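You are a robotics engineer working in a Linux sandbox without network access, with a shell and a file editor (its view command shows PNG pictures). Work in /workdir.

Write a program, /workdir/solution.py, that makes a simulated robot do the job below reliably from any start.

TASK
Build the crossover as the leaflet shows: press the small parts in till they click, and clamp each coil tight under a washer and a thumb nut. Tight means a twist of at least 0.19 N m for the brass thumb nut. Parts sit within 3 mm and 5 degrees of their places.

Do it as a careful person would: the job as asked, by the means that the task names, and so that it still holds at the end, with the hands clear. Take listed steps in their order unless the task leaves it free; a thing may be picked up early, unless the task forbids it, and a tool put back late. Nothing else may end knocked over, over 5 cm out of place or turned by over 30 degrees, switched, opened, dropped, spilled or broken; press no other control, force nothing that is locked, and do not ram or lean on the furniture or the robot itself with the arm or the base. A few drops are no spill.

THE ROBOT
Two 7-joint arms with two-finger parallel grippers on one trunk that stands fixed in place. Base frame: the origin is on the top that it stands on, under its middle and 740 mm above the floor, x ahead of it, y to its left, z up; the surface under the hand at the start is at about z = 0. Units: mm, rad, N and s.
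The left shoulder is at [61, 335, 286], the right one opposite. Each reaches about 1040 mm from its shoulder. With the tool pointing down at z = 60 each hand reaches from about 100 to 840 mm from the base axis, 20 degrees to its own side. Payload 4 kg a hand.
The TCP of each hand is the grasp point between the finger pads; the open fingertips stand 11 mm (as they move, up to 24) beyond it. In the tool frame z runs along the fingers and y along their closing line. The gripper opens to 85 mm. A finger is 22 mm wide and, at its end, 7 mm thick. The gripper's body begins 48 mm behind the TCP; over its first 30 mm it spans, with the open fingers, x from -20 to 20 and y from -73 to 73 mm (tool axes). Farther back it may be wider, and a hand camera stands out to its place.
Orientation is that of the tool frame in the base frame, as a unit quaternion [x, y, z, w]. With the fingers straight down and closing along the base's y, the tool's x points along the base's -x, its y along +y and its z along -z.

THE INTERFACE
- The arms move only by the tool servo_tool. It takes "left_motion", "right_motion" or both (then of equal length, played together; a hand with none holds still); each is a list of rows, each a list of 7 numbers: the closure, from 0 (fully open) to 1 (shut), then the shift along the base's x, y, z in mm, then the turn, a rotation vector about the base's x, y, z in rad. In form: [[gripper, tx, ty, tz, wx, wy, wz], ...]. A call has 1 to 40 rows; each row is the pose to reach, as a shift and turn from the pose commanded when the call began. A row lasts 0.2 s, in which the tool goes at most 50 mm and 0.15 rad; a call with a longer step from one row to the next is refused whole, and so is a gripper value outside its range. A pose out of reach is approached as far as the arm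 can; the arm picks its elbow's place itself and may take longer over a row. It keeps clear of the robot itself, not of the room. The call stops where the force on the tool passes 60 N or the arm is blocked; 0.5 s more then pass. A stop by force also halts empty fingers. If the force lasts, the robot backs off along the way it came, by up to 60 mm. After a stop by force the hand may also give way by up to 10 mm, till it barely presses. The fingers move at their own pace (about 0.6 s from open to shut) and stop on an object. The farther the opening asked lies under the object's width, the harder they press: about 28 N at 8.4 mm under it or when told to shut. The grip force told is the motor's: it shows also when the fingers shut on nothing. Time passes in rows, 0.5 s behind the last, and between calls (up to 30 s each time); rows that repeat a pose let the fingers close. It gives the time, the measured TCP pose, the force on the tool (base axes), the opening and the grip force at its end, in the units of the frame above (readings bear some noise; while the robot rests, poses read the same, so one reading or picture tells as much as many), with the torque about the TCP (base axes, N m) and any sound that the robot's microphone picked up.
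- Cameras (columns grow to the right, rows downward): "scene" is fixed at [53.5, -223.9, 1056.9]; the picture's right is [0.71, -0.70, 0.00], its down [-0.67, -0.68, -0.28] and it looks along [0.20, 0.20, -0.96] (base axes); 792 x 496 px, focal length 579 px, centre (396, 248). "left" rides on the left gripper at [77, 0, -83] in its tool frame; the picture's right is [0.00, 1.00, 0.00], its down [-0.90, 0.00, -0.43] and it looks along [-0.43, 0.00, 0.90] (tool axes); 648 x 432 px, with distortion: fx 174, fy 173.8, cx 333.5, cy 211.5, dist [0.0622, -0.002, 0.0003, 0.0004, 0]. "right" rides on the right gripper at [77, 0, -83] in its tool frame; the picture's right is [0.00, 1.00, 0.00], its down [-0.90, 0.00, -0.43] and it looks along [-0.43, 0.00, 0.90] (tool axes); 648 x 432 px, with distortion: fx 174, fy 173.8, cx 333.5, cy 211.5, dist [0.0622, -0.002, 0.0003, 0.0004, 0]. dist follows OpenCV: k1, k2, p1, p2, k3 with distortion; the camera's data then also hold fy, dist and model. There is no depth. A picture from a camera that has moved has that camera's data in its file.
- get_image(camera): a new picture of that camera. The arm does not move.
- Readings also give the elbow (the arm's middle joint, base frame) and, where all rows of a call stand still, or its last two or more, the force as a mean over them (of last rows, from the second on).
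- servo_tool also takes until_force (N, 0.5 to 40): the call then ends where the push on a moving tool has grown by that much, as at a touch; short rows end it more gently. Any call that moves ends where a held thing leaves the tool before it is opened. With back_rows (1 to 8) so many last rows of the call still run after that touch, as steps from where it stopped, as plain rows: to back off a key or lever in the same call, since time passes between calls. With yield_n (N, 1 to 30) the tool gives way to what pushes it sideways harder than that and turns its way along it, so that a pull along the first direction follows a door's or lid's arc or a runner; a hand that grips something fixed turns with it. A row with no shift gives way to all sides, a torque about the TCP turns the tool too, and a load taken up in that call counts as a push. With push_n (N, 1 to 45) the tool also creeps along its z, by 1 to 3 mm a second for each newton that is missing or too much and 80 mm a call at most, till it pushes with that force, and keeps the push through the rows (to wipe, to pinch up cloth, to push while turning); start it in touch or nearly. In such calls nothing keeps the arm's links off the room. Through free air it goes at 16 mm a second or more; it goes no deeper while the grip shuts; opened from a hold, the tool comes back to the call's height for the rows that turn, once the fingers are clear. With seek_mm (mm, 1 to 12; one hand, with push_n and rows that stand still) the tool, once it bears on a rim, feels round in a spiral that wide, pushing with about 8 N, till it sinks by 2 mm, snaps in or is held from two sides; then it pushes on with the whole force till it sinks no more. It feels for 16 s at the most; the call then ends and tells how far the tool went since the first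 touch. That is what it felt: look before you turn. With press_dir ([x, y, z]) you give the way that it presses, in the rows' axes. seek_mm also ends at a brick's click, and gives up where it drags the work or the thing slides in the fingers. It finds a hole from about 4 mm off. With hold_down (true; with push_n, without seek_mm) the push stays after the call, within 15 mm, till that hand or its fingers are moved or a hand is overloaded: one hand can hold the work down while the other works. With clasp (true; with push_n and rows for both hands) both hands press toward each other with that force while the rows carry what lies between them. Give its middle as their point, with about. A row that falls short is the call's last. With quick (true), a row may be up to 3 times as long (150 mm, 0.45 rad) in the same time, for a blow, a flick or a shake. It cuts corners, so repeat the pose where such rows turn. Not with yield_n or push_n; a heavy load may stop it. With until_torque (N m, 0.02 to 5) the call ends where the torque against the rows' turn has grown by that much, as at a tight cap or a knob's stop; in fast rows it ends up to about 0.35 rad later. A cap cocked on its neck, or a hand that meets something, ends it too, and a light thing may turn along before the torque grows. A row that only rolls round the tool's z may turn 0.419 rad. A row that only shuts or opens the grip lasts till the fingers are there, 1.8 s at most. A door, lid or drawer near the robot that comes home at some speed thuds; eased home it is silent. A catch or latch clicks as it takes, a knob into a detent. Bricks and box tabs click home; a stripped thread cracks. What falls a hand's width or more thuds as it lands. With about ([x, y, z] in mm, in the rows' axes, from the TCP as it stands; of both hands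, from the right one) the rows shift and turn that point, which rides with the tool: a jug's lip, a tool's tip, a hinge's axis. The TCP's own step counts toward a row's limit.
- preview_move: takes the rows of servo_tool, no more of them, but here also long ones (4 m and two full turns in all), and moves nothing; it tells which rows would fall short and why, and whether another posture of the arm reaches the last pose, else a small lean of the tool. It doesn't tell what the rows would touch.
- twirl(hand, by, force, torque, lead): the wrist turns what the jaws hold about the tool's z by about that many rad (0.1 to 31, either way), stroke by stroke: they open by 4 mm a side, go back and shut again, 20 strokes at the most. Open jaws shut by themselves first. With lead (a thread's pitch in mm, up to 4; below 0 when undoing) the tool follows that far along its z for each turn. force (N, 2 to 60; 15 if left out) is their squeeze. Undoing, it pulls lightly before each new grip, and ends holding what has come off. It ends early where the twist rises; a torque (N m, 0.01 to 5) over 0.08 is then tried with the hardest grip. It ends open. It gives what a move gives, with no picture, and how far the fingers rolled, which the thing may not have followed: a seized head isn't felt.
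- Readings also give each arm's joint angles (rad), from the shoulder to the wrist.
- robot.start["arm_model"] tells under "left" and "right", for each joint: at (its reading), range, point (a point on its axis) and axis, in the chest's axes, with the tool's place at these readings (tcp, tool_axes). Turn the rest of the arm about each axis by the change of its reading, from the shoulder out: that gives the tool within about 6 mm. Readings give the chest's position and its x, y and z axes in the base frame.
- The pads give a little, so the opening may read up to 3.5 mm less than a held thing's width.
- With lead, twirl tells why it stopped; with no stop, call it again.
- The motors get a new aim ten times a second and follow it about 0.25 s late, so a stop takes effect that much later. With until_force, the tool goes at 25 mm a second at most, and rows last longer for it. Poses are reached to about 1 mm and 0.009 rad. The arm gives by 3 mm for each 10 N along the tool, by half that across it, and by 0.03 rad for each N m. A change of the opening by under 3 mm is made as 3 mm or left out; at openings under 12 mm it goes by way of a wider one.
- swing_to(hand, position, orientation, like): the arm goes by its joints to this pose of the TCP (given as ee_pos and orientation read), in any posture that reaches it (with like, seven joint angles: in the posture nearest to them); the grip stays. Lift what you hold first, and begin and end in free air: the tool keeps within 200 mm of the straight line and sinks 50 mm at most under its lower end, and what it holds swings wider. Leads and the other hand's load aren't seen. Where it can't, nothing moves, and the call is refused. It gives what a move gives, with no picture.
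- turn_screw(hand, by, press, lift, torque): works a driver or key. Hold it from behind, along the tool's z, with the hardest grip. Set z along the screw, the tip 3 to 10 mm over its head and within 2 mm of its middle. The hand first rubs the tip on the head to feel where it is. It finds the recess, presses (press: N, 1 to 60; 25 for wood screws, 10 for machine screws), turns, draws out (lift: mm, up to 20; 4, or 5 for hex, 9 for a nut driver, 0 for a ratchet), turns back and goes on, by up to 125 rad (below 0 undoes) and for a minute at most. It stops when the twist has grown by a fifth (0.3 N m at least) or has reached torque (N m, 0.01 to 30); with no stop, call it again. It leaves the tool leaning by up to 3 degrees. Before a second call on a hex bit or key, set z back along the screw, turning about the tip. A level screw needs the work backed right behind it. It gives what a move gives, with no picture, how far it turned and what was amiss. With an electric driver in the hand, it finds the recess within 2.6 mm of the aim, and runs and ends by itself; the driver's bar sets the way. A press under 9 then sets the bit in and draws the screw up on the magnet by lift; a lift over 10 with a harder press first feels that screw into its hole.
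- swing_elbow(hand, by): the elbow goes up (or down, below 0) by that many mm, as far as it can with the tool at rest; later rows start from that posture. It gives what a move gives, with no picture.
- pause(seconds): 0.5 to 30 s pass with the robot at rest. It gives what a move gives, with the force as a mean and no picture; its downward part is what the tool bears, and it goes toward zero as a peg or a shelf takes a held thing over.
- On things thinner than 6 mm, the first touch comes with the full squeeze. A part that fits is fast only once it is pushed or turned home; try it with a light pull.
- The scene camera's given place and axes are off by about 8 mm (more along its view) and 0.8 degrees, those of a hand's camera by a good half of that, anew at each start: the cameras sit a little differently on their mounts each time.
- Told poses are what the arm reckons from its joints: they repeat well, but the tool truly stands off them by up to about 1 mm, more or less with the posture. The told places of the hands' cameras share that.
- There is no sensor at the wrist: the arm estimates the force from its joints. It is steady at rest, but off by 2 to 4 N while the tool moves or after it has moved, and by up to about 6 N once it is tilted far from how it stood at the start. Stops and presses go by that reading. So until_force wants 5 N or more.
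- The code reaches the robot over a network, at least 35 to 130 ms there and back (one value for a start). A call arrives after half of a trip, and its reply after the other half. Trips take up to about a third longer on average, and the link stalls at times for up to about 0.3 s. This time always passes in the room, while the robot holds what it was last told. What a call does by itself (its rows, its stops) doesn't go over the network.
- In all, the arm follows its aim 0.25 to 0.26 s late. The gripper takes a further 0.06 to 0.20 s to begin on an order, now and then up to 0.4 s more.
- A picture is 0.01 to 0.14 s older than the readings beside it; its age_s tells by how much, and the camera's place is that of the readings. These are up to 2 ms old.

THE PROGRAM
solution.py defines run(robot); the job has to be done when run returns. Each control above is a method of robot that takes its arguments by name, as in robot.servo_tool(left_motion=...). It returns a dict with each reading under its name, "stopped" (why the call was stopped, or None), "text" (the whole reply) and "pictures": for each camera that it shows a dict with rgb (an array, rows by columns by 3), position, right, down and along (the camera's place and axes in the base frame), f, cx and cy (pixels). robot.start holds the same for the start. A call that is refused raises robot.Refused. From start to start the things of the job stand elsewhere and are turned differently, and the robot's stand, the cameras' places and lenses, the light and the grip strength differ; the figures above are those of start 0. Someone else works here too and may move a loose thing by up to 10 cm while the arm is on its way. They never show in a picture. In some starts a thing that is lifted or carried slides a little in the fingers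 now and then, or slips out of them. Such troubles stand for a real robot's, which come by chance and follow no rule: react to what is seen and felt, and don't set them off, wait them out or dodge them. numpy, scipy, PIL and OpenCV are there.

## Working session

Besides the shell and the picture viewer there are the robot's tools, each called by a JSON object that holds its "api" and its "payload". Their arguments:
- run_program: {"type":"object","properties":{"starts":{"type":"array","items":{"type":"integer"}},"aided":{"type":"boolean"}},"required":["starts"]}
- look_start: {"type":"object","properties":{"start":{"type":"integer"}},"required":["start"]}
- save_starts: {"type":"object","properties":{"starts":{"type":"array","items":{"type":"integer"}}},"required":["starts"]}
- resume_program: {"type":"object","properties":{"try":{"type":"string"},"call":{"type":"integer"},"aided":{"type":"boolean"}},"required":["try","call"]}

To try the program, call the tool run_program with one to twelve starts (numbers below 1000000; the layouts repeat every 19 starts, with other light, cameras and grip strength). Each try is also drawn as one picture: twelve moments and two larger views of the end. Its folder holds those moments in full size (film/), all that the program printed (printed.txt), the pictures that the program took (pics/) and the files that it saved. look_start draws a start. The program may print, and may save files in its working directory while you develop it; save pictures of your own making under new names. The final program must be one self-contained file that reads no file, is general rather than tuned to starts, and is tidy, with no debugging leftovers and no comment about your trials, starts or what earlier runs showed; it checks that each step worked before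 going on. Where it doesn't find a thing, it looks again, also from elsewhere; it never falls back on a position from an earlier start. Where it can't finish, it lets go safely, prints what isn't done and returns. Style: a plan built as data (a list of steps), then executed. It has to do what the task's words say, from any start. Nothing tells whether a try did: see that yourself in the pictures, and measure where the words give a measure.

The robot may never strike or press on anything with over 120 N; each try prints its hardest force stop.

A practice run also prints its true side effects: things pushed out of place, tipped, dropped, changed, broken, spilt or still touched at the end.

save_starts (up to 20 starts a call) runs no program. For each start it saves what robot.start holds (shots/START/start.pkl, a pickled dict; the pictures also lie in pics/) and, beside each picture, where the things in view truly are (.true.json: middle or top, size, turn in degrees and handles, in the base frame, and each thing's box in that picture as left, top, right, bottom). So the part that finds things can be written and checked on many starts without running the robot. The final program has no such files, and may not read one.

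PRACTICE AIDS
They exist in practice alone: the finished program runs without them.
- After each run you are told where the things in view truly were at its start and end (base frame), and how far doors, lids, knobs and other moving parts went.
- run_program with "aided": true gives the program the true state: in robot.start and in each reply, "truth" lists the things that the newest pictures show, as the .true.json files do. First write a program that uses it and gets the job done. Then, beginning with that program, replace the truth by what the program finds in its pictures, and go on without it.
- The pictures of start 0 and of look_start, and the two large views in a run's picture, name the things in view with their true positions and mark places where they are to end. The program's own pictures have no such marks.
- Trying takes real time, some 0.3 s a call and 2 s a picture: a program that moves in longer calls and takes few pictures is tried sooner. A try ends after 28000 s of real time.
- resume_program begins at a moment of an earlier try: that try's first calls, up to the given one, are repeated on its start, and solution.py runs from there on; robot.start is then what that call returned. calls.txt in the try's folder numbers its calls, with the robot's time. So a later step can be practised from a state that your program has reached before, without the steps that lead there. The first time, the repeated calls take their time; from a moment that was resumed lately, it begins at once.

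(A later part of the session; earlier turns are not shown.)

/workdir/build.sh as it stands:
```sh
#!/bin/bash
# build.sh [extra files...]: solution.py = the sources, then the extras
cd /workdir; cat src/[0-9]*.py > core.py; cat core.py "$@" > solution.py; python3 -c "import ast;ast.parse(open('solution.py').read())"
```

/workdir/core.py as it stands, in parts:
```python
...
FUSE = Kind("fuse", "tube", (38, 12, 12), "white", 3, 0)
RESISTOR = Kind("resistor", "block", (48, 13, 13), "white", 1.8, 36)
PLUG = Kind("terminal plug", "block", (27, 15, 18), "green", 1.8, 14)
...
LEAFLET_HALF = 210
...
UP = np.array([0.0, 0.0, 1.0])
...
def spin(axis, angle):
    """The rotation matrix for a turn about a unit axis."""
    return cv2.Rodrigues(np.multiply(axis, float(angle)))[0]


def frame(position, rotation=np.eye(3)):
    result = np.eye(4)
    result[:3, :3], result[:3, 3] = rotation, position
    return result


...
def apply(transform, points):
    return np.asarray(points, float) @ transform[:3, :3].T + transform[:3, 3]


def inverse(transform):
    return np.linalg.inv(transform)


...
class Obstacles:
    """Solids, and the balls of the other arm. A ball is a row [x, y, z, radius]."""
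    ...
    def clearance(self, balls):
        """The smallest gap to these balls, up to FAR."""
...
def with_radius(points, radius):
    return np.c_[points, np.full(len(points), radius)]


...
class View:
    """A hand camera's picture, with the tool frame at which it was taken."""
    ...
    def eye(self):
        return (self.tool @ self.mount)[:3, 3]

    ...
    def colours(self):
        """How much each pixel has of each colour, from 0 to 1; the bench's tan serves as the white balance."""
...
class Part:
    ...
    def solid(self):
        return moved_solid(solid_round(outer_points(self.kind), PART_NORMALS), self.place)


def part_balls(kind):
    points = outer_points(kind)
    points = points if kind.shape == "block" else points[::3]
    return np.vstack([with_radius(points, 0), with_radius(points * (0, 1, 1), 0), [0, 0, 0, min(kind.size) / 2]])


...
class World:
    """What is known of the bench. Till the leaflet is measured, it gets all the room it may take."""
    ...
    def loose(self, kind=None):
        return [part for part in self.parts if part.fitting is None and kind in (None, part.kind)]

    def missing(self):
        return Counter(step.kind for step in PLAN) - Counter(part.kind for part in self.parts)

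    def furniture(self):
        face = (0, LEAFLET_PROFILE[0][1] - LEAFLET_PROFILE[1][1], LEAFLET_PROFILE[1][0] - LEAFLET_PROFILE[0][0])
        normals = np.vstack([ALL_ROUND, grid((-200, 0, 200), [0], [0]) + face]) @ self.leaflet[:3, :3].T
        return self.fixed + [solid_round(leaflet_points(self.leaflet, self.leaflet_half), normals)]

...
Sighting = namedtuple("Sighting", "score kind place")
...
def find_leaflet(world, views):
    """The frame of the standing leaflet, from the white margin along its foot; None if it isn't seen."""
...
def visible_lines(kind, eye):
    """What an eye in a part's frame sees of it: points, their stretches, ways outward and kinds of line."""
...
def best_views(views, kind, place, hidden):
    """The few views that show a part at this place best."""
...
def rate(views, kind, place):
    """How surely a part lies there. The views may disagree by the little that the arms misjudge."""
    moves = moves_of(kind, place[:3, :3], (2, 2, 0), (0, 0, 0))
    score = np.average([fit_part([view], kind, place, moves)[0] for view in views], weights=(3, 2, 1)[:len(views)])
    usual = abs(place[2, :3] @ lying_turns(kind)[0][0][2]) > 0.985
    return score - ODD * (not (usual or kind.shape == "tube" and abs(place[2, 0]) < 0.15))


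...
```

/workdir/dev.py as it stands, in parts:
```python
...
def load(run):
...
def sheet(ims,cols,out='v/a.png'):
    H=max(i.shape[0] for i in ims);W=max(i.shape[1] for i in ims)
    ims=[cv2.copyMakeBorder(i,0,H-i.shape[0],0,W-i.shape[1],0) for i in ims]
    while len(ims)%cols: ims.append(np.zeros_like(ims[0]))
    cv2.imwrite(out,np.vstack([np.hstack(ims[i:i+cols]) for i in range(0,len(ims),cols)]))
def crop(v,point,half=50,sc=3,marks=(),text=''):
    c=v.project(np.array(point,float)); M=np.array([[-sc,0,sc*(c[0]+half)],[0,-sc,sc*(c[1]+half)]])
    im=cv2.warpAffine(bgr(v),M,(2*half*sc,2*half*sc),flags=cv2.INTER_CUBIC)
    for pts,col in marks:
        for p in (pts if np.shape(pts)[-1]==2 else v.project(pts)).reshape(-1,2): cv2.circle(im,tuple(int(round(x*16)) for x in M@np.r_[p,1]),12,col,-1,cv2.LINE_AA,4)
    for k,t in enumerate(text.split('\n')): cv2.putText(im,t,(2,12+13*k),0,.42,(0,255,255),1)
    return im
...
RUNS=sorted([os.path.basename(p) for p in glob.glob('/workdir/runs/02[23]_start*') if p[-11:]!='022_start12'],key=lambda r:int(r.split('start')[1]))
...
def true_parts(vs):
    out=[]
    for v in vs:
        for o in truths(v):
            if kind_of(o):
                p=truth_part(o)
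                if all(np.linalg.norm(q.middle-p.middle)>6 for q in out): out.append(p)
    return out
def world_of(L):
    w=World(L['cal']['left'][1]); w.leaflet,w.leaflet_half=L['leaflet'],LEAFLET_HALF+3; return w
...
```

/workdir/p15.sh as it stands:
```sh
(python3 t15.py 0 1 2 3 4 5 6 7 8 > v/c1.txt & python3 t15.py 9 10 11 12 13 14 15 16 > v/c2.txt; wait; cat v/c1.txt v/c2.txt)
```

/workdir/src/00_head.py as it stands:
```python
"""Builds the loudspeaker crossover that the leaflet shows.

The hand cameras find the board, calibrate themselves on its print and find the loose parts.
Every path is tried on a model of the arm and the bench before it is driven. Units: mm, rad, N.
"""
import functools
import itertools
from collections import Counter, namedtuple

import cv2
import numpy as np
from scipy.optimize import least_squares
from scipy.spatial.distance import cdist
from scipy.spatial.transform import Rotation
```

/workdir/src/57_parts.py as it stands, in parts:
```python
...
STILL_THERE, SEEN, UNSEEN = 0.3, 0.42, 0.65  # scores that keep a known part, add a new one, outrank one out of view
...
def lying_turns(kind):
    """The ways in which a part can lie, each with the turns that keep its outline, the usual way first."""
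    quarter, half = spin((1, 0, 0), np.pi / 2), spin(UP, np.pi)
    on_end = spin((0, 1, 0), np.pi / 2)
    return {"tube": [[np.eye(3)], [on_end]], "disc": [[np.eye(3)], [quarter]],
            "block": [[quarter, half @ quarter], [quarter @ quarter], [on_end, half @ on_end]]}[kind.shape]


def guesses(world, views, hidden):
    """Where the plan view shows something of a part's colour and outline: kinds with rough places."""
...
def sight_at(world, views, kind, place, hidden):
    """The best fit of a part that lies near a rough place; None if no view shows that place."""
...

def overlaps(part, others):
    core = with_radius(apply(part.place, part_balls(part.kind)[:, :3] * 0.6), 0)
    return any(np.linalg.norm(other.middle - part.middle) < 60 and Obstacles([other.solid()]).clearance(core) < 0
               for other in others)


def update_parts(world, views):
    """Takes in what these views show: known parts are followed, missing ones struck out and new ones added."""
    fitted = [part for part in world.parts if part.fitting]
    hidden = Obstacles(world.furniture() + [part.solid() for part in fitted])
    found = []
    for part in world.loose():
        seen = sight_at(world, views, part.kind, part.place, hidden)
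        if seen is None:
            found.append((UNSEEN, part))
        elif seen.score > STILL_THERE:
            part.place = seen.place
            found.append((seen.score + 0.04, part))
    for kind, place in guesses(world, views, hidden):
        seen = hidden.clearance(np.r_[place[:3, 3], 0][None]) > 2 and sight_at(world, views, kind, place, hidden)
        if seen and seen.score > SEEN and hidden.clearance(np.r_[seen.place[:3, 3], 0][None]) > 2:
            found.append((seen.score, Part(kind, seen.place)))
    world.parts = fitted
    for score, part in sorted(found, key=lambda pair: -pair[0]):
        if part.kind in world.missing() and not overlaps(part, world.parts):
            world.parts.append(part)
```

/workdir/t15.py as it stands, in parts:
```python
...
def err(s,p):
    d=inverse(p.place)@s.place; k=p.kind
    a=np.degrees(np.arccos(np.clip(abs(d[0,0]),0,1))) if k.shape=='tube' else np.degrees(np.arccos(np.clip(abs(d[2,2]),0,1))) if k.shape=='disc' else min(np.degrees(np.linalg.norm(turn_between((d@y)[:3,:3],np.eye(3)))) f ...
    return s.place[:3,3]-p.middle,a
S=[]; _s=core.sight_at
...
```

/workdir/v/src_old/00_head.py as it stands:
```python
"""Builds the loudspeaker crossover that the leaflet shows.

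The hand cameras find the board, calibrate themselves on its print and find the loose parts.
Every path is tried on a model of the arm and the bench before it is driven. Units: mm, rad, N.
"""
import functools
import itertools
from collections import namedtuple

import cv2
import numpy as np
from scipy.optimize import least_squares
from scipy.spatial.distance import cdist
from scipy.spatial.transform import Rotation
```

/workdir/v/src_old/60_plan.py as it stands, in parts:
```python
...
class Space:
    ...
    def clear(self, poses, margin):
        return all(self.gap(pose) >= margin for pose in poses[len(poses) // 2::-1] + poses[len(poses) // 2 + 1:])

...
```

View /workdir/v/a.png

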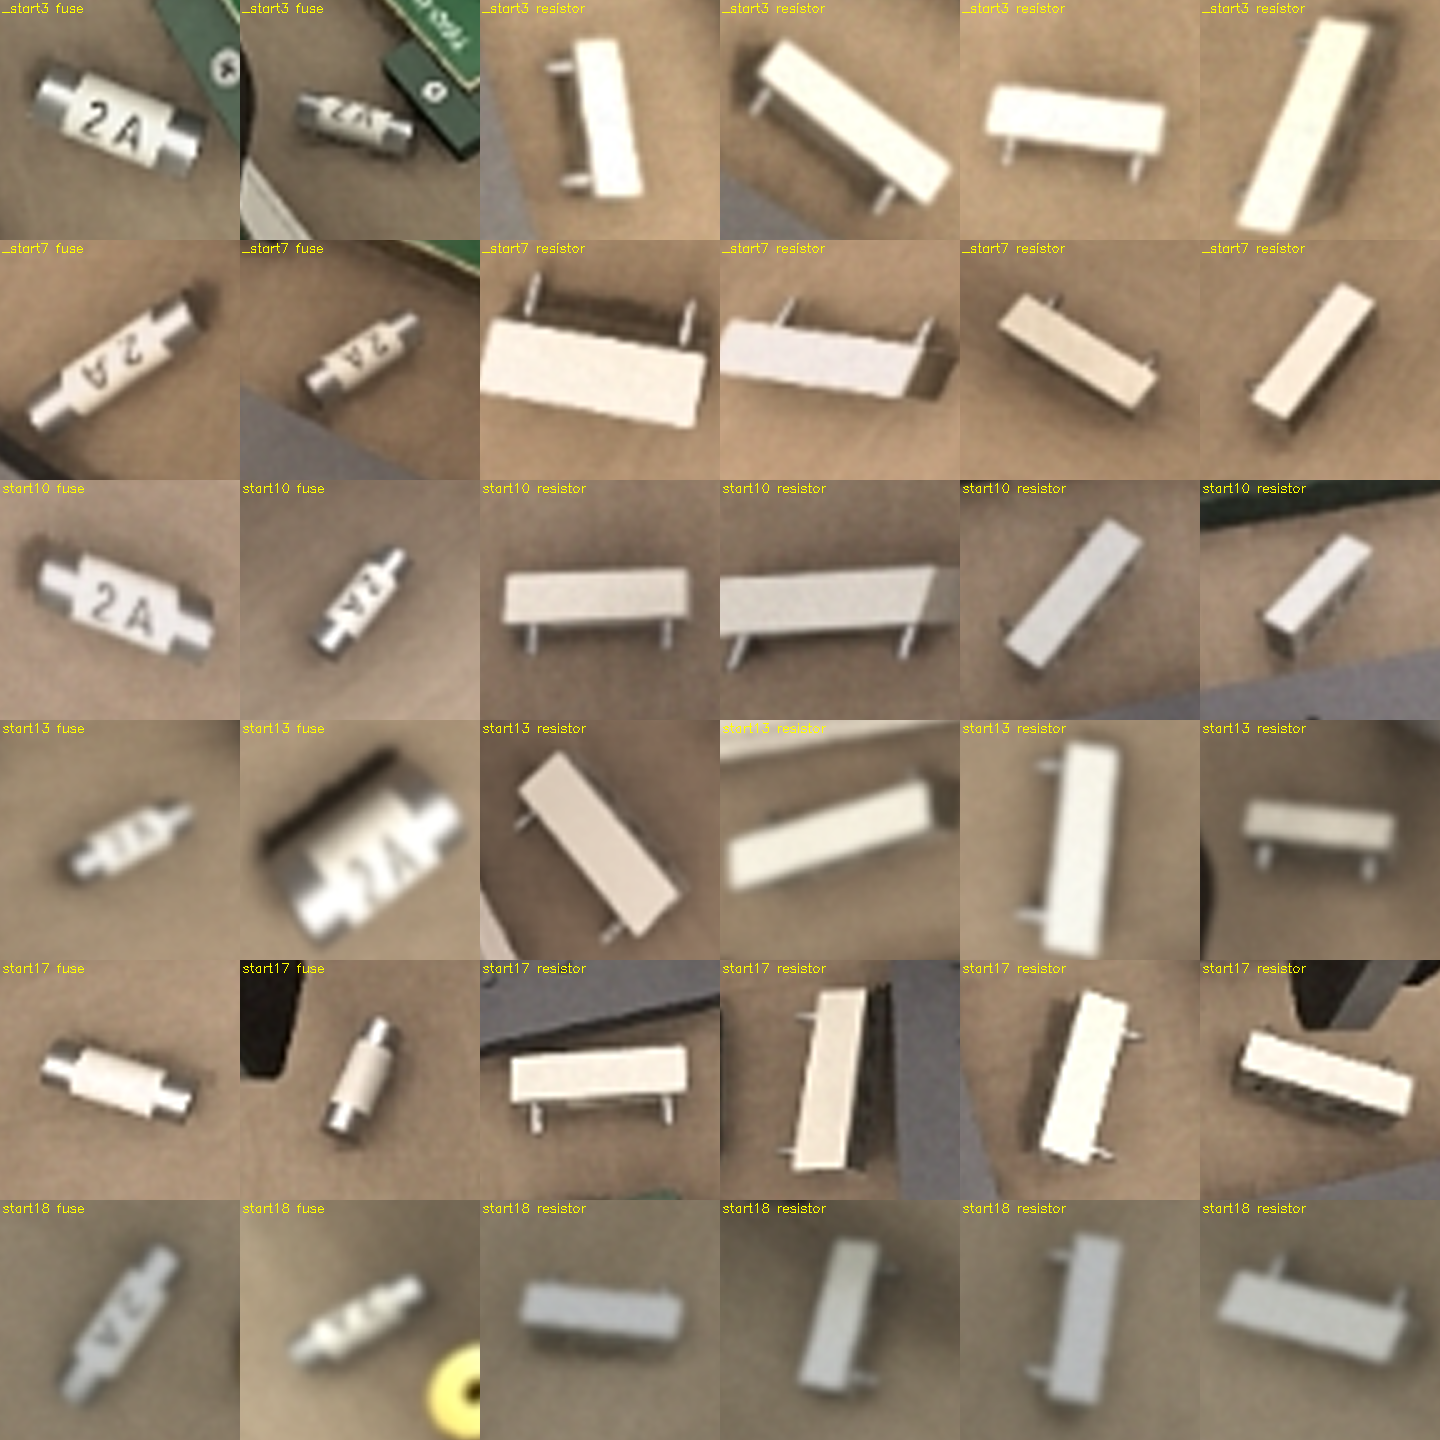

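```bash
cd /workdir && python3 - <<'E'
s=open('src/57_parts.py').read()
i=s.index('def overlaps(part, others):')
s=s[:i]+'''def overlaps(part, others):
    core = with_radius(apply(part.place, part_balls(part.kind)[:, :3] * 0.6), 0)
    return any(np.linalg.norm(other.middle - part.middle) < 60 and Obstacles([other.solid()]).clearance(core) < 0
               for other in others)


def best_reading(found, kinds):
    """From scored parts that may overlap, those that together explain the most, at most one for each wanted kind."""
    sites = []
    for score, part in sorted(found, key=lambda pair: -pair[0]):
        site = next((site for site in sites if overlaps(part, [site[0][1]])), None)
        if site is None:
            sites.append(site := [])
        site.append((score, part))
    table = [[next((pair for pair in site if pair[1].kind == kind), (0, None)) for site in sites] for kind in kinds]
    gains = np.array([[max(0, score - 0.2) for score, _ in row] for row in table]).reshape(len(kinds), len(sites))
    return [table[row][column][1] for row, column in zip(*linear_sum_assignment(-gains)) if gains[row, column]]


def update_parts(world, views):
    """Takes in what these views show: known parts are followed, missing ones struck out and new ones added."""
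    fitted = [part for part in world.parts if part.fitting]
    hidden = Obstacles(world.furniture() + [part.solid() for part in fitted])

    def in_the_open(place):
        return hidden.clearance(np.r_[place[:3, 3], 0][None]) > 2

    found = []
    for part in world.loose():
        seen = sight_at(world, views, part.kind, part.place, hidden)
        if seen is None:
            found.append((UNSEEN, part))
        elif seen.score > STILL_THERE:
            part.place = seen.place
            found.append((seen.score + 0.04, part))
    for kind, place in guesses(world, views, hidden):
        seen = in_the_open(place) and sight_at(world, views, kind, place, hidden)
        if seen and seen.score > SEEN and in_the_open(seen.place):
            found.append((seen.score, Part(kind, seen.place)))
    world.parts = fitted
    world.parts = fitted + best_reading(found, list(world.missing().elements()))
'''
open('src/57_parts.py','w').write(s)
s=open('src/00_head.py').read()
s=s.replace('from scipy.optimize import least_squares','from scipy.optimize import least_squares, linear_sum_assignment')
open('src/00_head.py','w').write(s)
E
./build.sh && time bash p15.sh
```

```text
022_start2 14 266 18.5s min 0.52 med [0.71 0.68 0.11 0.42] ghosts resist 0.39 [10. 27. 37.] termin 0.31 [-108.   29.   26.]
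022_start3 14 259 17.0s min 0.59 med [0.7  0.53 0.13 0.49] ghosts termin 0.31 [-109.  -69.   17.] termin 0.25 [-115.   27.   20.]
   resistor 0.67 rival 0.68 ('fuse', array([0., 0., 1.])) d [ 0.19 -0.48  0.  ] a 0 at [ 390.31 -309.94    6.5 ]
023_start4 14 200 13.4s min 0.49 med [0.67 0.51 0.07 0.42] ghosts termin 0.28 [-108.  -69.   17.] termin 0.21 [112. -19.  20.]
   fuse 0.49 rival 0.25 ('washer', array([-0.,  1.,  0.])) d [-0.09  0.48  0.  ] a 4 at [ 186. -264.    6.]
022_start5 14 199 16.2s min 0.52 med [0.75 0.93 0.21 0.4 ] ghosts termin 0.29 [-108.  -69.   19.] washer 0.21 [72.  1. 26.]
023_start6 14 185 15.2s min 0.50 med [0.71 0.45 0.09 0.37] ghosts termin 0.24 [-108.  -68.   20.] large  0.20 [332.  92.  29.]
   thumb nut 0.50 rival 0.21 ('yellow capacitor', array([0., 0., 1.])) d [ 0.48 -0.99  0.  ] a 0 at [109.  227.    7.5]
023_start7 14 247 21.5s min 0.52 med [0.63 0.48 0.1  0.39] ghosts termin 0.30 [-113.   68.   19.] small  0.26 [336.  97.  22.]
   resistor 0.58 rival 0.77 ('fuse', array([0., 0., 1.])) d [-0.63 -0.09  0.  ] a 2 at [  80.   -130.14    6.5 ]
022_start8 14 231 18.2s min 0.61 med [0.72 0.84 0.08 0.5 ] ghosts fuse 0.49 [   3. -107.    6.] resist 0.24 [108. 103.  25.]
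   FALSE resistor 0.66 at B[-288.  171.   24.] near thumb nut 215
   FALSE fuse 0.72 at B[ 163. -164.    6.] near resistor 5
   MISSED fuse [233.  17.   6.]
   MISSED resistor [ 175.05 -147.37    6.5 ]
023_start9 14 270 19.7s min 0.54 med [0.67 0.83 0.12 0.42] ghosts resist 0.28 [-20. -40.  37.] washer 0.27 [-26.  21.  26.]
   thumb nut 0.58 rival 0.57 ('washer', array([0., 0., 1.])) d [ 1.28 -0.25  0.  ] a 0 at [471.  419.    7.5]
023_start10 14 277 19.6s min 0.53 med [0.71 0.45 0.05 0.45] ghosts termin 0.47 [113.  -2.  27.] termin 0.33 [113.   2.  22.]
   resistor 0.55 rival 0.72 ('fuse', array([0., 0., 1.])) d [ 0.47 -0.68  0.  ] a 2 at [ 353.32 -416.03    6.5 ]
023_start11 14 291 20.4s min 0.54 med [0.74 0.92 0.23 0.46] ghosts fuse 0.38 [-85. -22.  19.] washer 0.37 [-12.  18.  27.]
023_start12 14 188 11.7s min 0.51 med [0.7  0.75 0.1  0.39] ghosts termin 0.24 [118. -59.  18.] termin 0.19 [117. -69.  18.]
   small coil 0.65 rival 0.16 ('large coil', array([0., 0., 1.])) d [-2.89  3.03  0.  ] a 0 at [-106.  108.   10.]
023_start13 13 253 15.7s min 0.56 med [0.68 1.44 0.11 0.41] ghosts fuse 0.41 [ 381. -149.    6.] fuse 0.32 [ 372. -153.   19.]
   FALSE fuse 0.70 at B[-58. 131.   6.] near resistor 5
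   MISSED fuse [ 194. -362.    6.]
   MISSED resistor [467.04  83.44   6.5 ]
023_start14 14 255 18.7s min 0.56 med [0.73 0.35 0.12 0.45] ghosts termin 0.31 [36. 44. 28.] resist 0.26 [-28.  30.  38.]
022_start15 14 293 24.1s min 0.56 med [0.71 0.55 0.05 0.45] ghosts resist 0.30 [111. 154.   6.] resist 0.26 [111. 154.   6.]
023_start16 14 305 24.8s min 0.52 med [0.68 0.84 0.06 0.38] ghosts termin 0.34 [108.  -4.  28.] termin 0.25 [113.  80.  28.]
   thumb nut 0.62 rival 0.72 ('washer', array([0., 0., 1.])) d [ 0.87 -0.32  0.  ] a 0 at [126.  265.    7.5]
023_start17 14 283 19.4s min 0.52 med [0.66 0.77 0.35 0.37] ghosts fuse 0.32 [280. 159.  21.] fuse 0.31 [-84. -20.  20.]
   resistor 0.79 rival 0.73 ('fuse', array([0., 0., 1.])) d [-0.13 -0.73  0.  ] a 0 at [ 410.37 -103.95    6.5 ]
   resistor 0.71 rival 0.78 ('fuse', array([0., 0., 1.])) d [ 0.54 -0.45  0.  ] a 1 at [ 385.12 -312.61    6.5 ]
023_start18 14 244 20.6s min 0.47 med [0.6  0.69 0.25 0.31] ghosts termin 0.25 [-113.   46.   20.] termin 0.22 [19. 72. 20.]
   resistor 0.49 rival 0.63 ('fuse', array([0., 0., 1.])) d [0.07 0.66 0.  ] a 1 at [ 111.56 -158.68    6.5 ]
   fuse 0.47 rival 0.23 ('washer', array([-0.,  1.,  0.])) d [-0.17  0.9   0.  ] a 2 at [219. -79.   6.]
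   small coil 0.49 rival 0.12 ('large coil', array([0., 0., 1.])) d [0.53 0.1  0.  ] a 0 at [287. 200.  10.]
   thumb nut 0.48 rival 0.22 ('yellow capacitor', array([0., 0., 1.])) d [-0.35  0.34  0.  ] a 0 at [203.  -35.    7.5]
real	2m49.159s
user	5m32.266s
sys	0m1.361s
```

```bash
cd /workdir && cat > t20.py <<'E'
from t15 import *
ims=[]
def lines(v,s):
    p,_,_,so=visible_lines(s.kind,apply(inverse(s.place),v.eye)); return [(apply(s.place,p),(0,0,255))]
for i,pt,k in ((6,(-288,171,24),RESISTOR),(11,(-58,131,6),RESISTOR),(8,(113,-2,27),PLUG),(16,(176,-276,6),RESISTOR),(0,(10,27,37),RESISTOR)):
    L,vs=load(RUNS[i]); w=world_of(L); sv=[v for v in vs if v.caller=='look_over']; S.clear()
    w.leaflet=find_leaflet(World(w.board),[v for v in vs if v.caller in('find_bench','calibrate_hand')]); w.leaflet_half=LEAFLET_HALF+6
    H=Obstacles(w.furniture()); P=apply(w.board,pt); print(apply(inverse(w.board),w.leaflet[:3,3]))
    for kind,place in guesses(w,sv,H):
        if kind==k and np.linalg.norm(place[:2,3]-P[:2])<20: core.sight_at(w,sv,kind,place,H); print('guess',apply(inverse(w.board),place[:3,3]),H.clearance(np.r_[place[:3,3],0][None]))
    S.sort(key=lambda s:-s.score); print([round(s.score,2) for s in S])
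    s=S[0] if S else Sighting(0,k,frame(P))
    for v in best_views(sv,k,s.place,H):
        ims.append(crop(v,P,40,3,text=f'{RUNS[i][-7:]} {s.score:.2f}')); ims.append(crop(v,P,24,5,lines(v,s),text=f'{rate([v],k,s.place):.2f}'))
    while len(ims)%6: ims.append(ims[-1]*0)
sheet(ims,6)
E
python3 t20.py
```

```text
[-81.18 228.46   0.  ]
guess [-290.    170.     23.53] 3.9692388531782967
guess [-290.    170.     23.53] 3.9692388531782967
[np.float64(0.66), np.float64(0.13)]
[-59.08 254.5    0.  ]
guess [-62.5  130.     6.66] 28.02339959666864
guess [-62.5  130.     6.66] 28.02339959666864
guess [-62.5  130.     6.66] 28.02339959666864
guess [-52.5  125.    24.16] 40.0
guess [-52.5  125.    24.16] 40.0
[np.float64(0.58), np.float64(0.42), np.float64(0.36), np.float64(-0.06), np.float64(-0.09)]
[ -7.12 226.88   0.  ]
guess [112.5    5.    19.72] 7.715583759878758
guess [112.5    5.    19.72] 7.715583759878758
guess [115.    -5.    21.22] 9.215583759878758
guess [112.5    5.    25.72] 13.715583759878758
guess [112.5    5.    25.72] 13.715583759878758
[np.float64(0.47), np.float64(0.33), np.float64(0.33), np.float64(0.15), np.float64(0.06)]
[  2.61 226.7    0.  ]
guess [ 177.5  -280.      6.99] 60.0
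guess [ 177.5  -280.      6.99] 60.0
guess [ 177.5  -280.      6.99] 60.0
guess [ 182.5  -290.     24.49] 60.0
guess [ 182.5  -290.     24.49] 60.0
guess [ 170.   -262.5    24.49] 60.0
guess [ 170.   -262.5    24.49] 60.0
[np.float64(0.49), np.float64(0.38), np.float64(0.37), np.float64(-0.05), np.float64(-0.06), np.float64(-0.07), np.float64(-0.07)]
[-38.15 236.98   0.  ]
guess [ 0.   22.5  18.05] 6.0464404733397075
guess [ 0.   22.5  18.05] 6.0464404733397075
guess [ 0.   22.5  18.05] 6.0464404733397075
guess [12.5  27.5  35.55] 23.546440473339707
guess [12.5  27.5  35.55] 23.546440473339707
[np.float64(0.39), np.float64(0.11), np.float64(0.08), np.float64(0.08), np.float64(0.03)]
```

View /workdir/v/a.png

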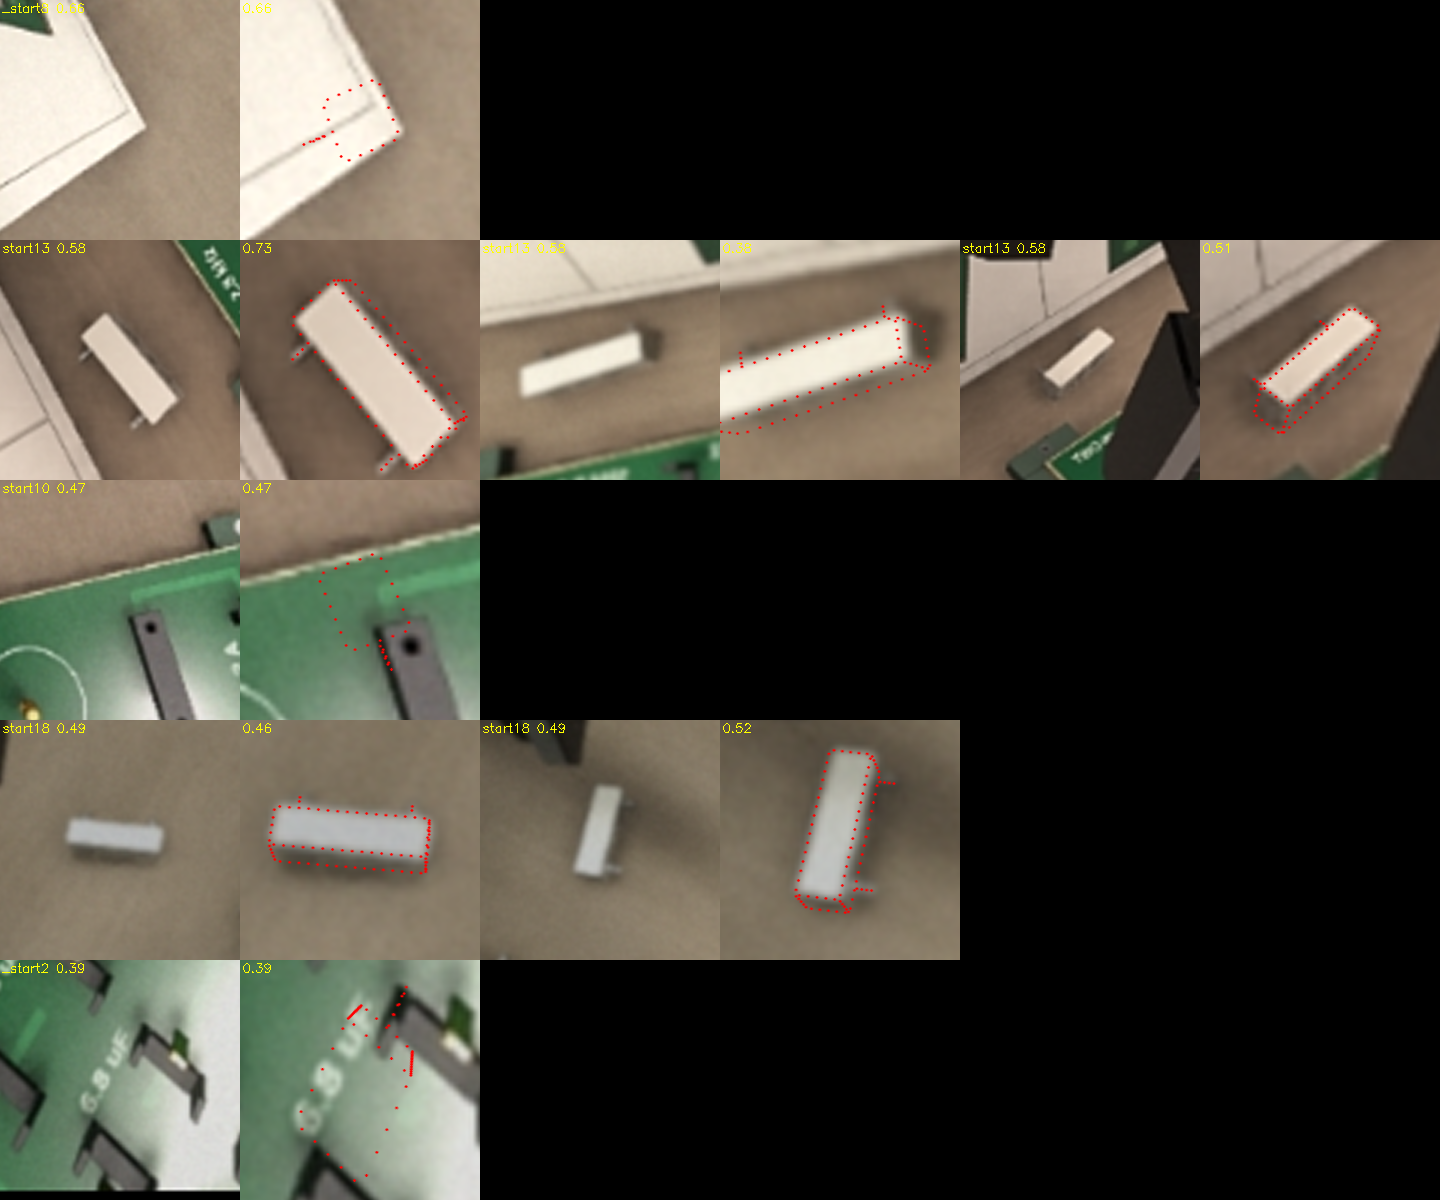

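```bash
cd /workdir && python3 - <<'E'
s=open('src/57_parts.py').read()
s=s.replace('''    quarter, half = spin((1, 0, 0), np.pi / 2), spin(UP, np.pi)
    on_end = spin((0, 1, 0), np.pi / 2)
    return {"tube": [[np.eye(3)], [on_end]], "disc": [[np.eye(3)], [quarter]],
            "block": [[quarter, half @ quarter], [quarter @ quarter], [on_end, half @ on_end]]}[kind.shape]
''','''    quarter, half = spin((1, 0, 0), np.pi / 2), spin(UP, np.pi)
    on_end = spin((0, 1, 0), np.pi / 2)
    ways = {"tube": [[np.eye(3)], [on_end]], "disc": [[np.eye(3)], [quarter]],
            "block": [[quarter, half @ quarter], [quarter @ quarter], [on_end, half @ on_end]]}[kind.shape]
    return [turns for turns in ways if np.abs(turns[0][2]) @ kind.size < 2.5 * min(kind.size)]
''')
s=s.replace('''        site.append((score, part))
''','''        site.append((score, part))
    # A fuse's outline also fits on a resistor, but not the other way round.
    sites = [[pair for pair in site if pair[1].kind != FUSE or all(part.kind != RESISTOR for _, part in site)]
             for site in sites]
''')
open('src/57_parts.py','w').write(s)
E
./build.sh; cat > t20.py <<'E'
from t15 import *
ims=[]
def lines(v,s):
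    p,_,_,so=visible_lines(s.kind,apply(inverse(s.place),v.eye)); return [(apply(s.place,p),(0,0,255))]
for i in (11,2,6,16,8):
    L,vs=load(RUNS[i]); w=world_of(L); sv=[v for v in vs if v.caller=='look_over']; S.clear(); k=FUSE
    H=Obstacles(w.furniture()); T=[p for p in true_parts(sv) if p.kind==FUSE][0]; P=T.middle
    for kind,place in guesses(w,sv,H):
        if kind==k and np.linalg.norm(place[:2,3]-P[:2])<20: core.sight_at(w,sv,kind,place,H); print('guess',place[:3,3]-P, err(Sighting(0,k,place),T)[1])
    S.sort(key=lambda s:-s.score); print([round(s.score,2) for s in S], rate(best_views(sv,k,T.place,H),k,T.place))
    s=S[0] if S else Sighting(0,k,T.place)
    for v in best_views(sv,k,s.place,H):
        ims.append(crop(v,P,24,5,lines(v,s),text=f'{rate([v],k,s.place):.2f}'))
        u=View.__new__(View); u.__dict__.update(v.__dict__); u.rgb=np.dstack([v.colours['white']]*3)*255; ims.append(crop(u,P,24,5))
    while len(ims)%6: ims.append(ims[-1]*0)
sheet(ims,6)
E
python3 t20.py
```

```text
guess [-0.01 -1.93  0.  ] 0.5890891405300375
[np.float64(0.41)] 0.4087729030251327
guess [-1.1   1.18  0.  ] 7.002696266290596
[np.float64(0.49)] 0.4588872431078567
guess [-0.62  0.4   0.  ] 5.89793460596046
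[np.float64(0.49)] 0.5566860814674554
guess [-1.6   1.16  0.  ] 3.0102359284644877
[np.float64(0.47)] 0.4575870800036936
guess [-1.08 -0.24  0.  ] 0.12278560309045117
[np.float64(0.54)] 0.537817220999966
```

View /workdir/v/a.png

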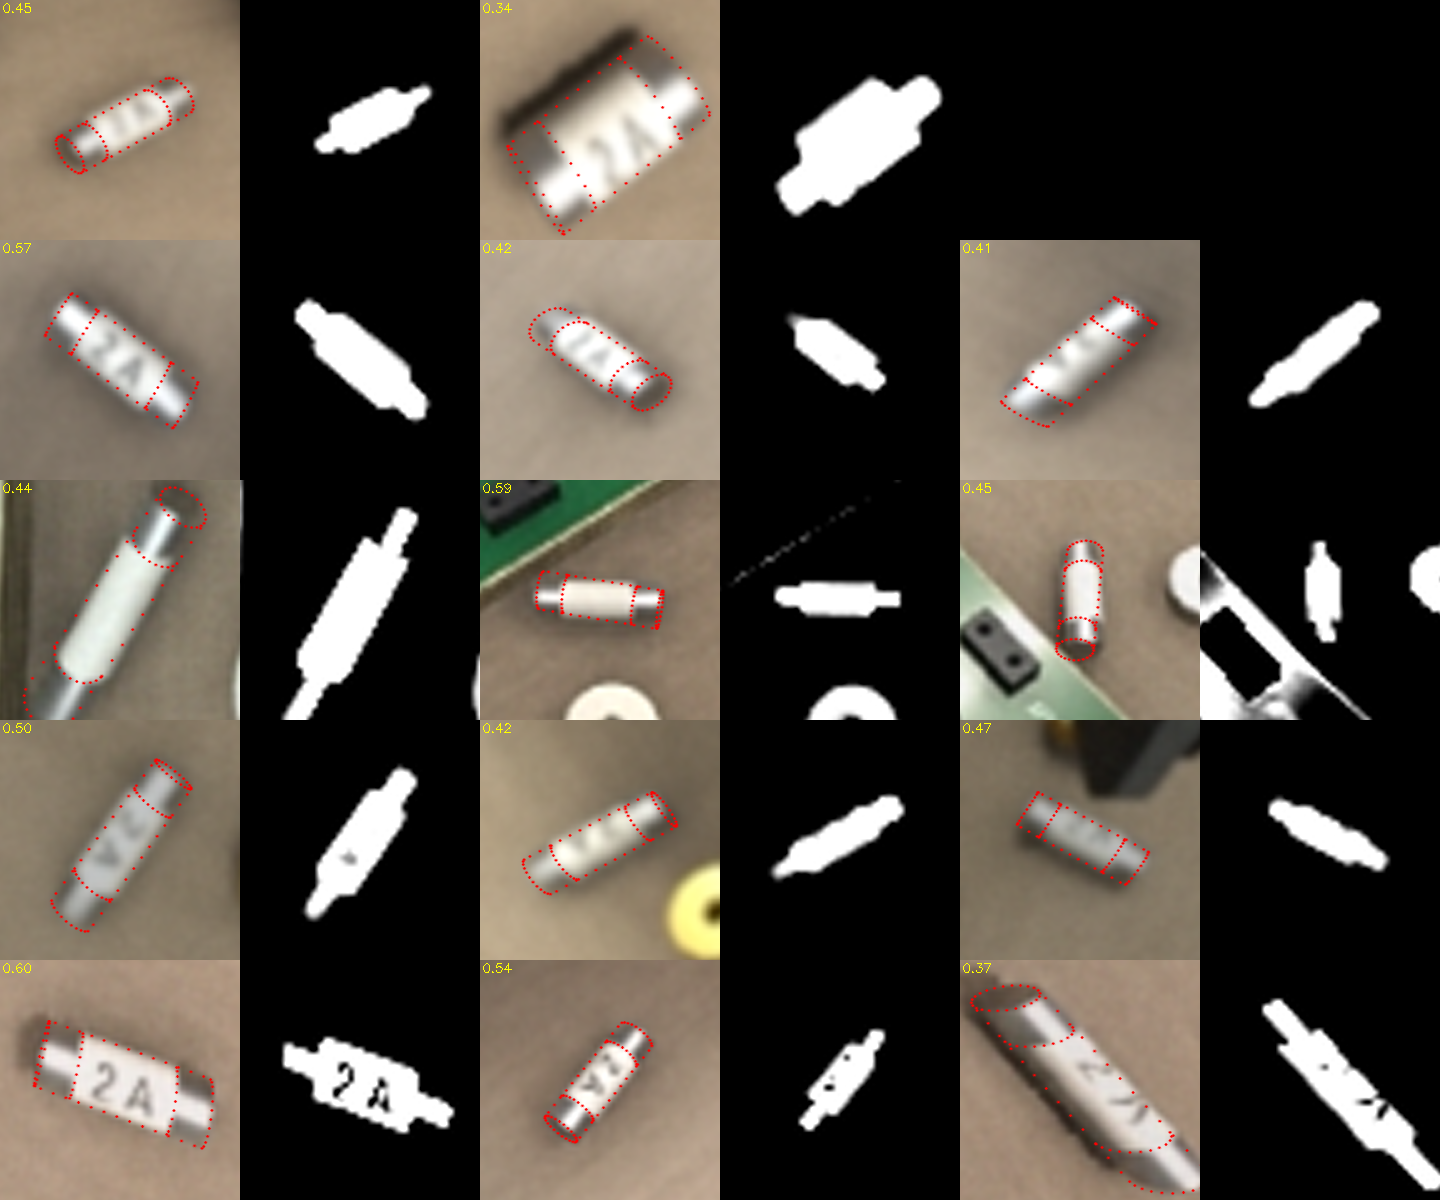

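```bash
cd /workdir && ls runs | tr '\n' ' '; echo; cat runs/021_start1/printed.txt | cut -c1-420; grep -n "screw_on" runs/021_start1/trace.txt | tail -32 | cut -c1-330; ls runs/021_start1; cat xres.py mkres.py
```

```text
002_start0 003_start0 004_start0 005_start0 006_start0 007_start0 008_start0 009_start0 010_start0 011_start0 012_start0 013_start0 014_start0 015_start0 015_start1 016_start1 017_start1 018_start1 019_start1 020_start1 021_start1 022_start12 022_start15 022_start2 022_start3 022_start5 022_start8 023_start10 023_start11 023_start12 023_start13 023_start14 023_start16 023_start17 023_start18 023_start4 023_start6 023_start7 023_start9 
-- 3 resistor t=267 view 0 call 144
   pick left at [ 169. -180.    6.] yaw/tilt [-0.87  0.  ] w 48 rank 4.9 rest [ 180. -180.]
   held off [-0.18 -0.15  0.5 ] yaw -140.0 tilt 90 w 48.0
   pick right at [ 180. -180.    6.] yaw/tilt [-1.05 -1.04] w 48 rank 3.7 rest None
   held off [0.04 0.02 0.5 ] yaw 30.0 tilt 90 w 48.0
   held off [0.3  0.42 0.86] yaw -90.0 tilt 0 w 48.0
   seated (array([-0.1 ,  1.08, -3.29]), -90.0, 0) ['snap']
-- 5 fuse t=383 view 6 call 190
   pick left at [169.  91.   6.] yaw/tilt [-0.89  0.  ] w 12 rank 4.9 rest None
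   held off [-0.06 -0.05 -0.  ] yaw 129.0 tilt 2 w 12.0
   held off [-0.24 -1.64  0.8 ] yaw -90.0 tilt 2 w 12.0
   seated (array([ 2.58, -0.41,  0.01]), -90.0, 16) ['snap']
-- 6 terminal plug t=430 view 10 call 216
   pick right at [ 250. -103.    8.] yaw/tilt [ 1.55 -0.92] w 27 rank 4.0 rest None
   held off [ 0.24 -0.01  0.5 ] yaw 179.0 tilt 90 w 26.7
   held off [-0.1  -0.18 -0.  ] yaw -90.0 tilt 0 w 26.7
   seated (array([-0.1 ,  1.09, -3.79]), -90.0, 0) ['snap']
-- 8 large coil t=476 view 14 call 241
   pick left at [573. 322.  13.] yaw/tilt [-2.34  0.  ] w 54 rank 5.0 rest None
   held off [0.85 0.15 0.  ] yaw 1.0 tilt 0 w 51.9
   held off [0.41 0.24 0.4 ] yaw -67.0 tilt 0 w 51.9
   seated (array([0.31, 0.15, 0.01]), -67.0, 0) []
-- 10 washer t=509 view 18 call 264
   pick right at [283. 225.   4.] yaw/tilt [-4.09  0.  ] w 28 rank 5.0 rest None
   held off [ 0.28 -0.8   0.  ] yaw -77.0 tilt 0 w 27.6
   held off [-0.2  -0.16  0.1 ] yaw 22.0 tilt 0 w 27.6
   seated (array([-0.1 ,  1.06,  0.21]), 22.0, 0) []
-- 12 thumb nut t=545 view 22 call 286
   pick left at [395. 264.   8.] yaw/tilt [-2.24  0.  ] w 26 rank 5.0 rest None
   held off [-0.03 -0.97  0.5 ] yaw -106.0 tilt 1 w 25.6
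   held off [-0.33  0.23  0.6 ] yaw -180.0 tilt 1 w 25.6
   twirl None 16.406 [0.5 0.5 3.8]
   twirl None 15.708 [0.2 0.4 2.7]
   twirl the twist at the wrist rose to the torque asked for 5.603 [ 0.7 -0.2  1.9]
   tighten 25.6 [(25.2, -0.03), (25.6, 0.33), (25.6, 0.12), (26.0, 0.15), (26.0, 0.1), (26.0, 0.22), (26.0, 0.18), (25.6, 0.2), (25.2, 0.13)] 0.05 ['', '', '', '', '', '', '', '', '', '', '', '']
   seated (array([ 1.31,  0.15, -0.49]), 150.0, 0) []
real 708 s; sounds []
131:299 567.6 l swing<drive<carry<over_seat<screw_on None  -> [426.3  100.6   99.2    2.75   0.    -0.  ] w 25.6 F [0.1, 2.6, 1.4] Tz 0.01   
133:302 569.4 l go<over_seat<screw_on<try_step (1, array([ 1.,  0.,  0., -3.,  0.,  0.,  0.]))  -> [427.2  100.5   84.5    2.75   0.    -0.  ] w 25.6 F [-1.2, 3.1, 0.5] Tz 0.0   
135:304 572.1 l set_opening<let_go<screw_on<try_step (1, array([0.59, 0.  , 0.  , 0.  , 0.  , 0.  , 0.  ]))  -> [426.6  100.7   79.5    2.75  -0.    -0.  ] w 34.4 F [-2.4, 3.0, 1.1] Tz 0.01   
136:305 635.2 l screw_on<try_step<do None  -> [427.2  101.3   77.5   -1.09   0.    -0.01] w 38.4 F [-2.7, 2.1, 0.9] Tz 0.11   {'fingers rolled': 16.406, 'strokes': 6}
137:306 706.8 l screw_on<try_step<do None  -> [426.9  101.2   76.4   -1.1   -0.    -0.01] w 38.4 F [-2.4, -0.1, 0.6] Tz 0.07   {'fingers rolled': 15.708, 'strokes': 6}
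138:307 746.1 l screw_on<try_step<do None  -> [427.4  100.6   75.6    0.27  -0.01  -0.  ] w 38.4 F [-4.4, 2.5, 2.3] Tz -0.1 the twist at the wrist rose to the torque asked for  {'fingers rolled': 5.603, 'strokes': 4}
139:308 747.1 l set_opening<screw_on<try_step<do (1, array([1., 0., 0., 0., 0., 0., 0.]))  -> [427.5  100.5   75.7    0.27  -0.01  -0.  ] w 25.2 F [-4.2, 3.0, 3.2] Tz -0.03   
140:309 748.3 l screw_on<try_step<do (3, array([ 1.  ,  0.  ,  0.  ,  0.  , -0.  , -0.  , -0.06]))  -> [427.7  100.6   75.6    0.22  -0.01  -0.  ] w 25.6 F [-3.7, 3.4, 2.1] Tz 0.33   
141:310 749.5 l screw_on<try_step<do (3, array([ 1.  ,  0.  ,  0.  ,  0.  ,  0.  , -0.  , -0.06]))  -> [427.6  100.5   75.6    0.16  -0.01  -0.  ] w 25.6 F [-2.6, 2.6, -0.2] Tz 0.12   
142:311 750.7 l screw_on<try_step<do (3, array([ 1.  ,  0.  ,  0.  ,  0.  ,  0.  ,  0.  , -0.06]))  -> [427.8  100.5   75.6    0.1   -0.01   0.  ] w 26.0 F [-1.3, 0.9, 1.8] Tz 0.15   
143:312 751.9 l screw_on<try_step<do (3, array([ 1.  ,  0.  ,  0.  ,  0.  ,  0.  , -0.  , -0.06]))  -> [427.5  100.4   75.6    0.04  -0.01   0.  ] w 26.0 F [-1.2, 0.7, 3.0] Tz 0.1   
144:313 753.1 l screw_on<try_step<do (3, array([ 1.  ,  0.  ,  0.  ,  0.  , -0.  ,  0.  , -0.06]))  -> [427.8  100.4   75.5   -0.02  -0.01   0.  ] w 26.0 F [-0.2, 1.4, 1.4] Tz 0.22   
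145:314 754.3 l screw_on<try_step<do (3, array([ 1.  ,  0.  ,  0.  ,  0.  ,  0.  , -0.  , -0.06]))  -> [427.5  100.3   75.5   -0.08  -0.01   0.  ] w 26.0 F [-1.1, 2.4, 3.3] Tz 0.18   
146:315 755.5 l screw_on<try_step<do (3, array([ 1.  ,  0.  ,  0.  ,  0.  ,  0.  , -0.  , -0.06]))  -> [427.7  100.3   75.5   -0.15  -0.01   0.  ] w 25.6 F [-2.9, 2.5, 2.6] Tz 0.2   
147:316 756.8 l screw_on<try_step<do (3, array([ 1.  ,  0.  ,  0.  ,  0.  ,  0.  ,  0.  , -0.06]))  -> [427.4  100.3   75.5   -0.21  -0.     0.  ] w 25.2 F [-1.4, 1.4, 2.0] Tz 0.13   
148:317 757.8 l set_opening<screw_on<try_step<do (1, array([0.58, 0.  , 0.  , 0.  , 0.  , 0.  , 0.  ]))  -> [427.4  100.3   75.5   -0.21  -0.     0.  ] w 35.1 F [-1.3, 0.8, 1.1] Tz 0.05   
calls.txt
film
film.png
log.pkl
pics
printed.txt
solution.py
trace.txt

def resume_builder(robot, log):
    robot.start.setdefault('arm_model', log['arm_model'])
    b = Builder(robot)
    for h in b.rig.hands: h.mount, h.board = log['cal'][h.name]
    b.world = World(b.rig.hands[0].board); b.planner = Planner(b.rig, b.world)
    for h in b.rig.hands: b.choose_berth(h)
    b.world.leaflet, b.world.leaflet_half = log['leaflet'], LEAFLET_HALF + 3
    kinds = {s.kind.name: s.kind for s in PLAN}
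    for name, place, fitting in log['parts']:
        p = Part(kinds[name], place); p.fitting = fitting; b.world.parts.append(p)
    return b
def _run(robot):
    b = resume_builder(robot, STATE)
    try:
        for step in PLAN[STATE['step']:]: b.do(step)
    except Trouble as t: print('Stopped', t)
    b.stand_clear()
"""mkres.py RUN CALL: writes xstate.py, the state of a run at its first picture from that call on"""
import pickle,sys,base64
L=pickle.load(open(f'runs/{sys.argv[1]}/log.pkl','rb')); call=int(sys.argv[2])
v=[v for v in L['views'] if v.get('call',0)>call][0]
d=dict(arm_model=L['start']['arm_model'],cal=L['cal'],leaflet=L['leaflet'],parts=v['parts'],step=v['step'],call=call)
print('from view at call',v.get('call'),'step',v['step'],v['caller'])
open('xstate.py','w').write(f"\nimport pickle,base64\nSTATE = pickle.loads(base64.b64decode({base64.b64encode(pickle.dumps(d))!r}))\n_N[0] = STATE['call']\n")
```

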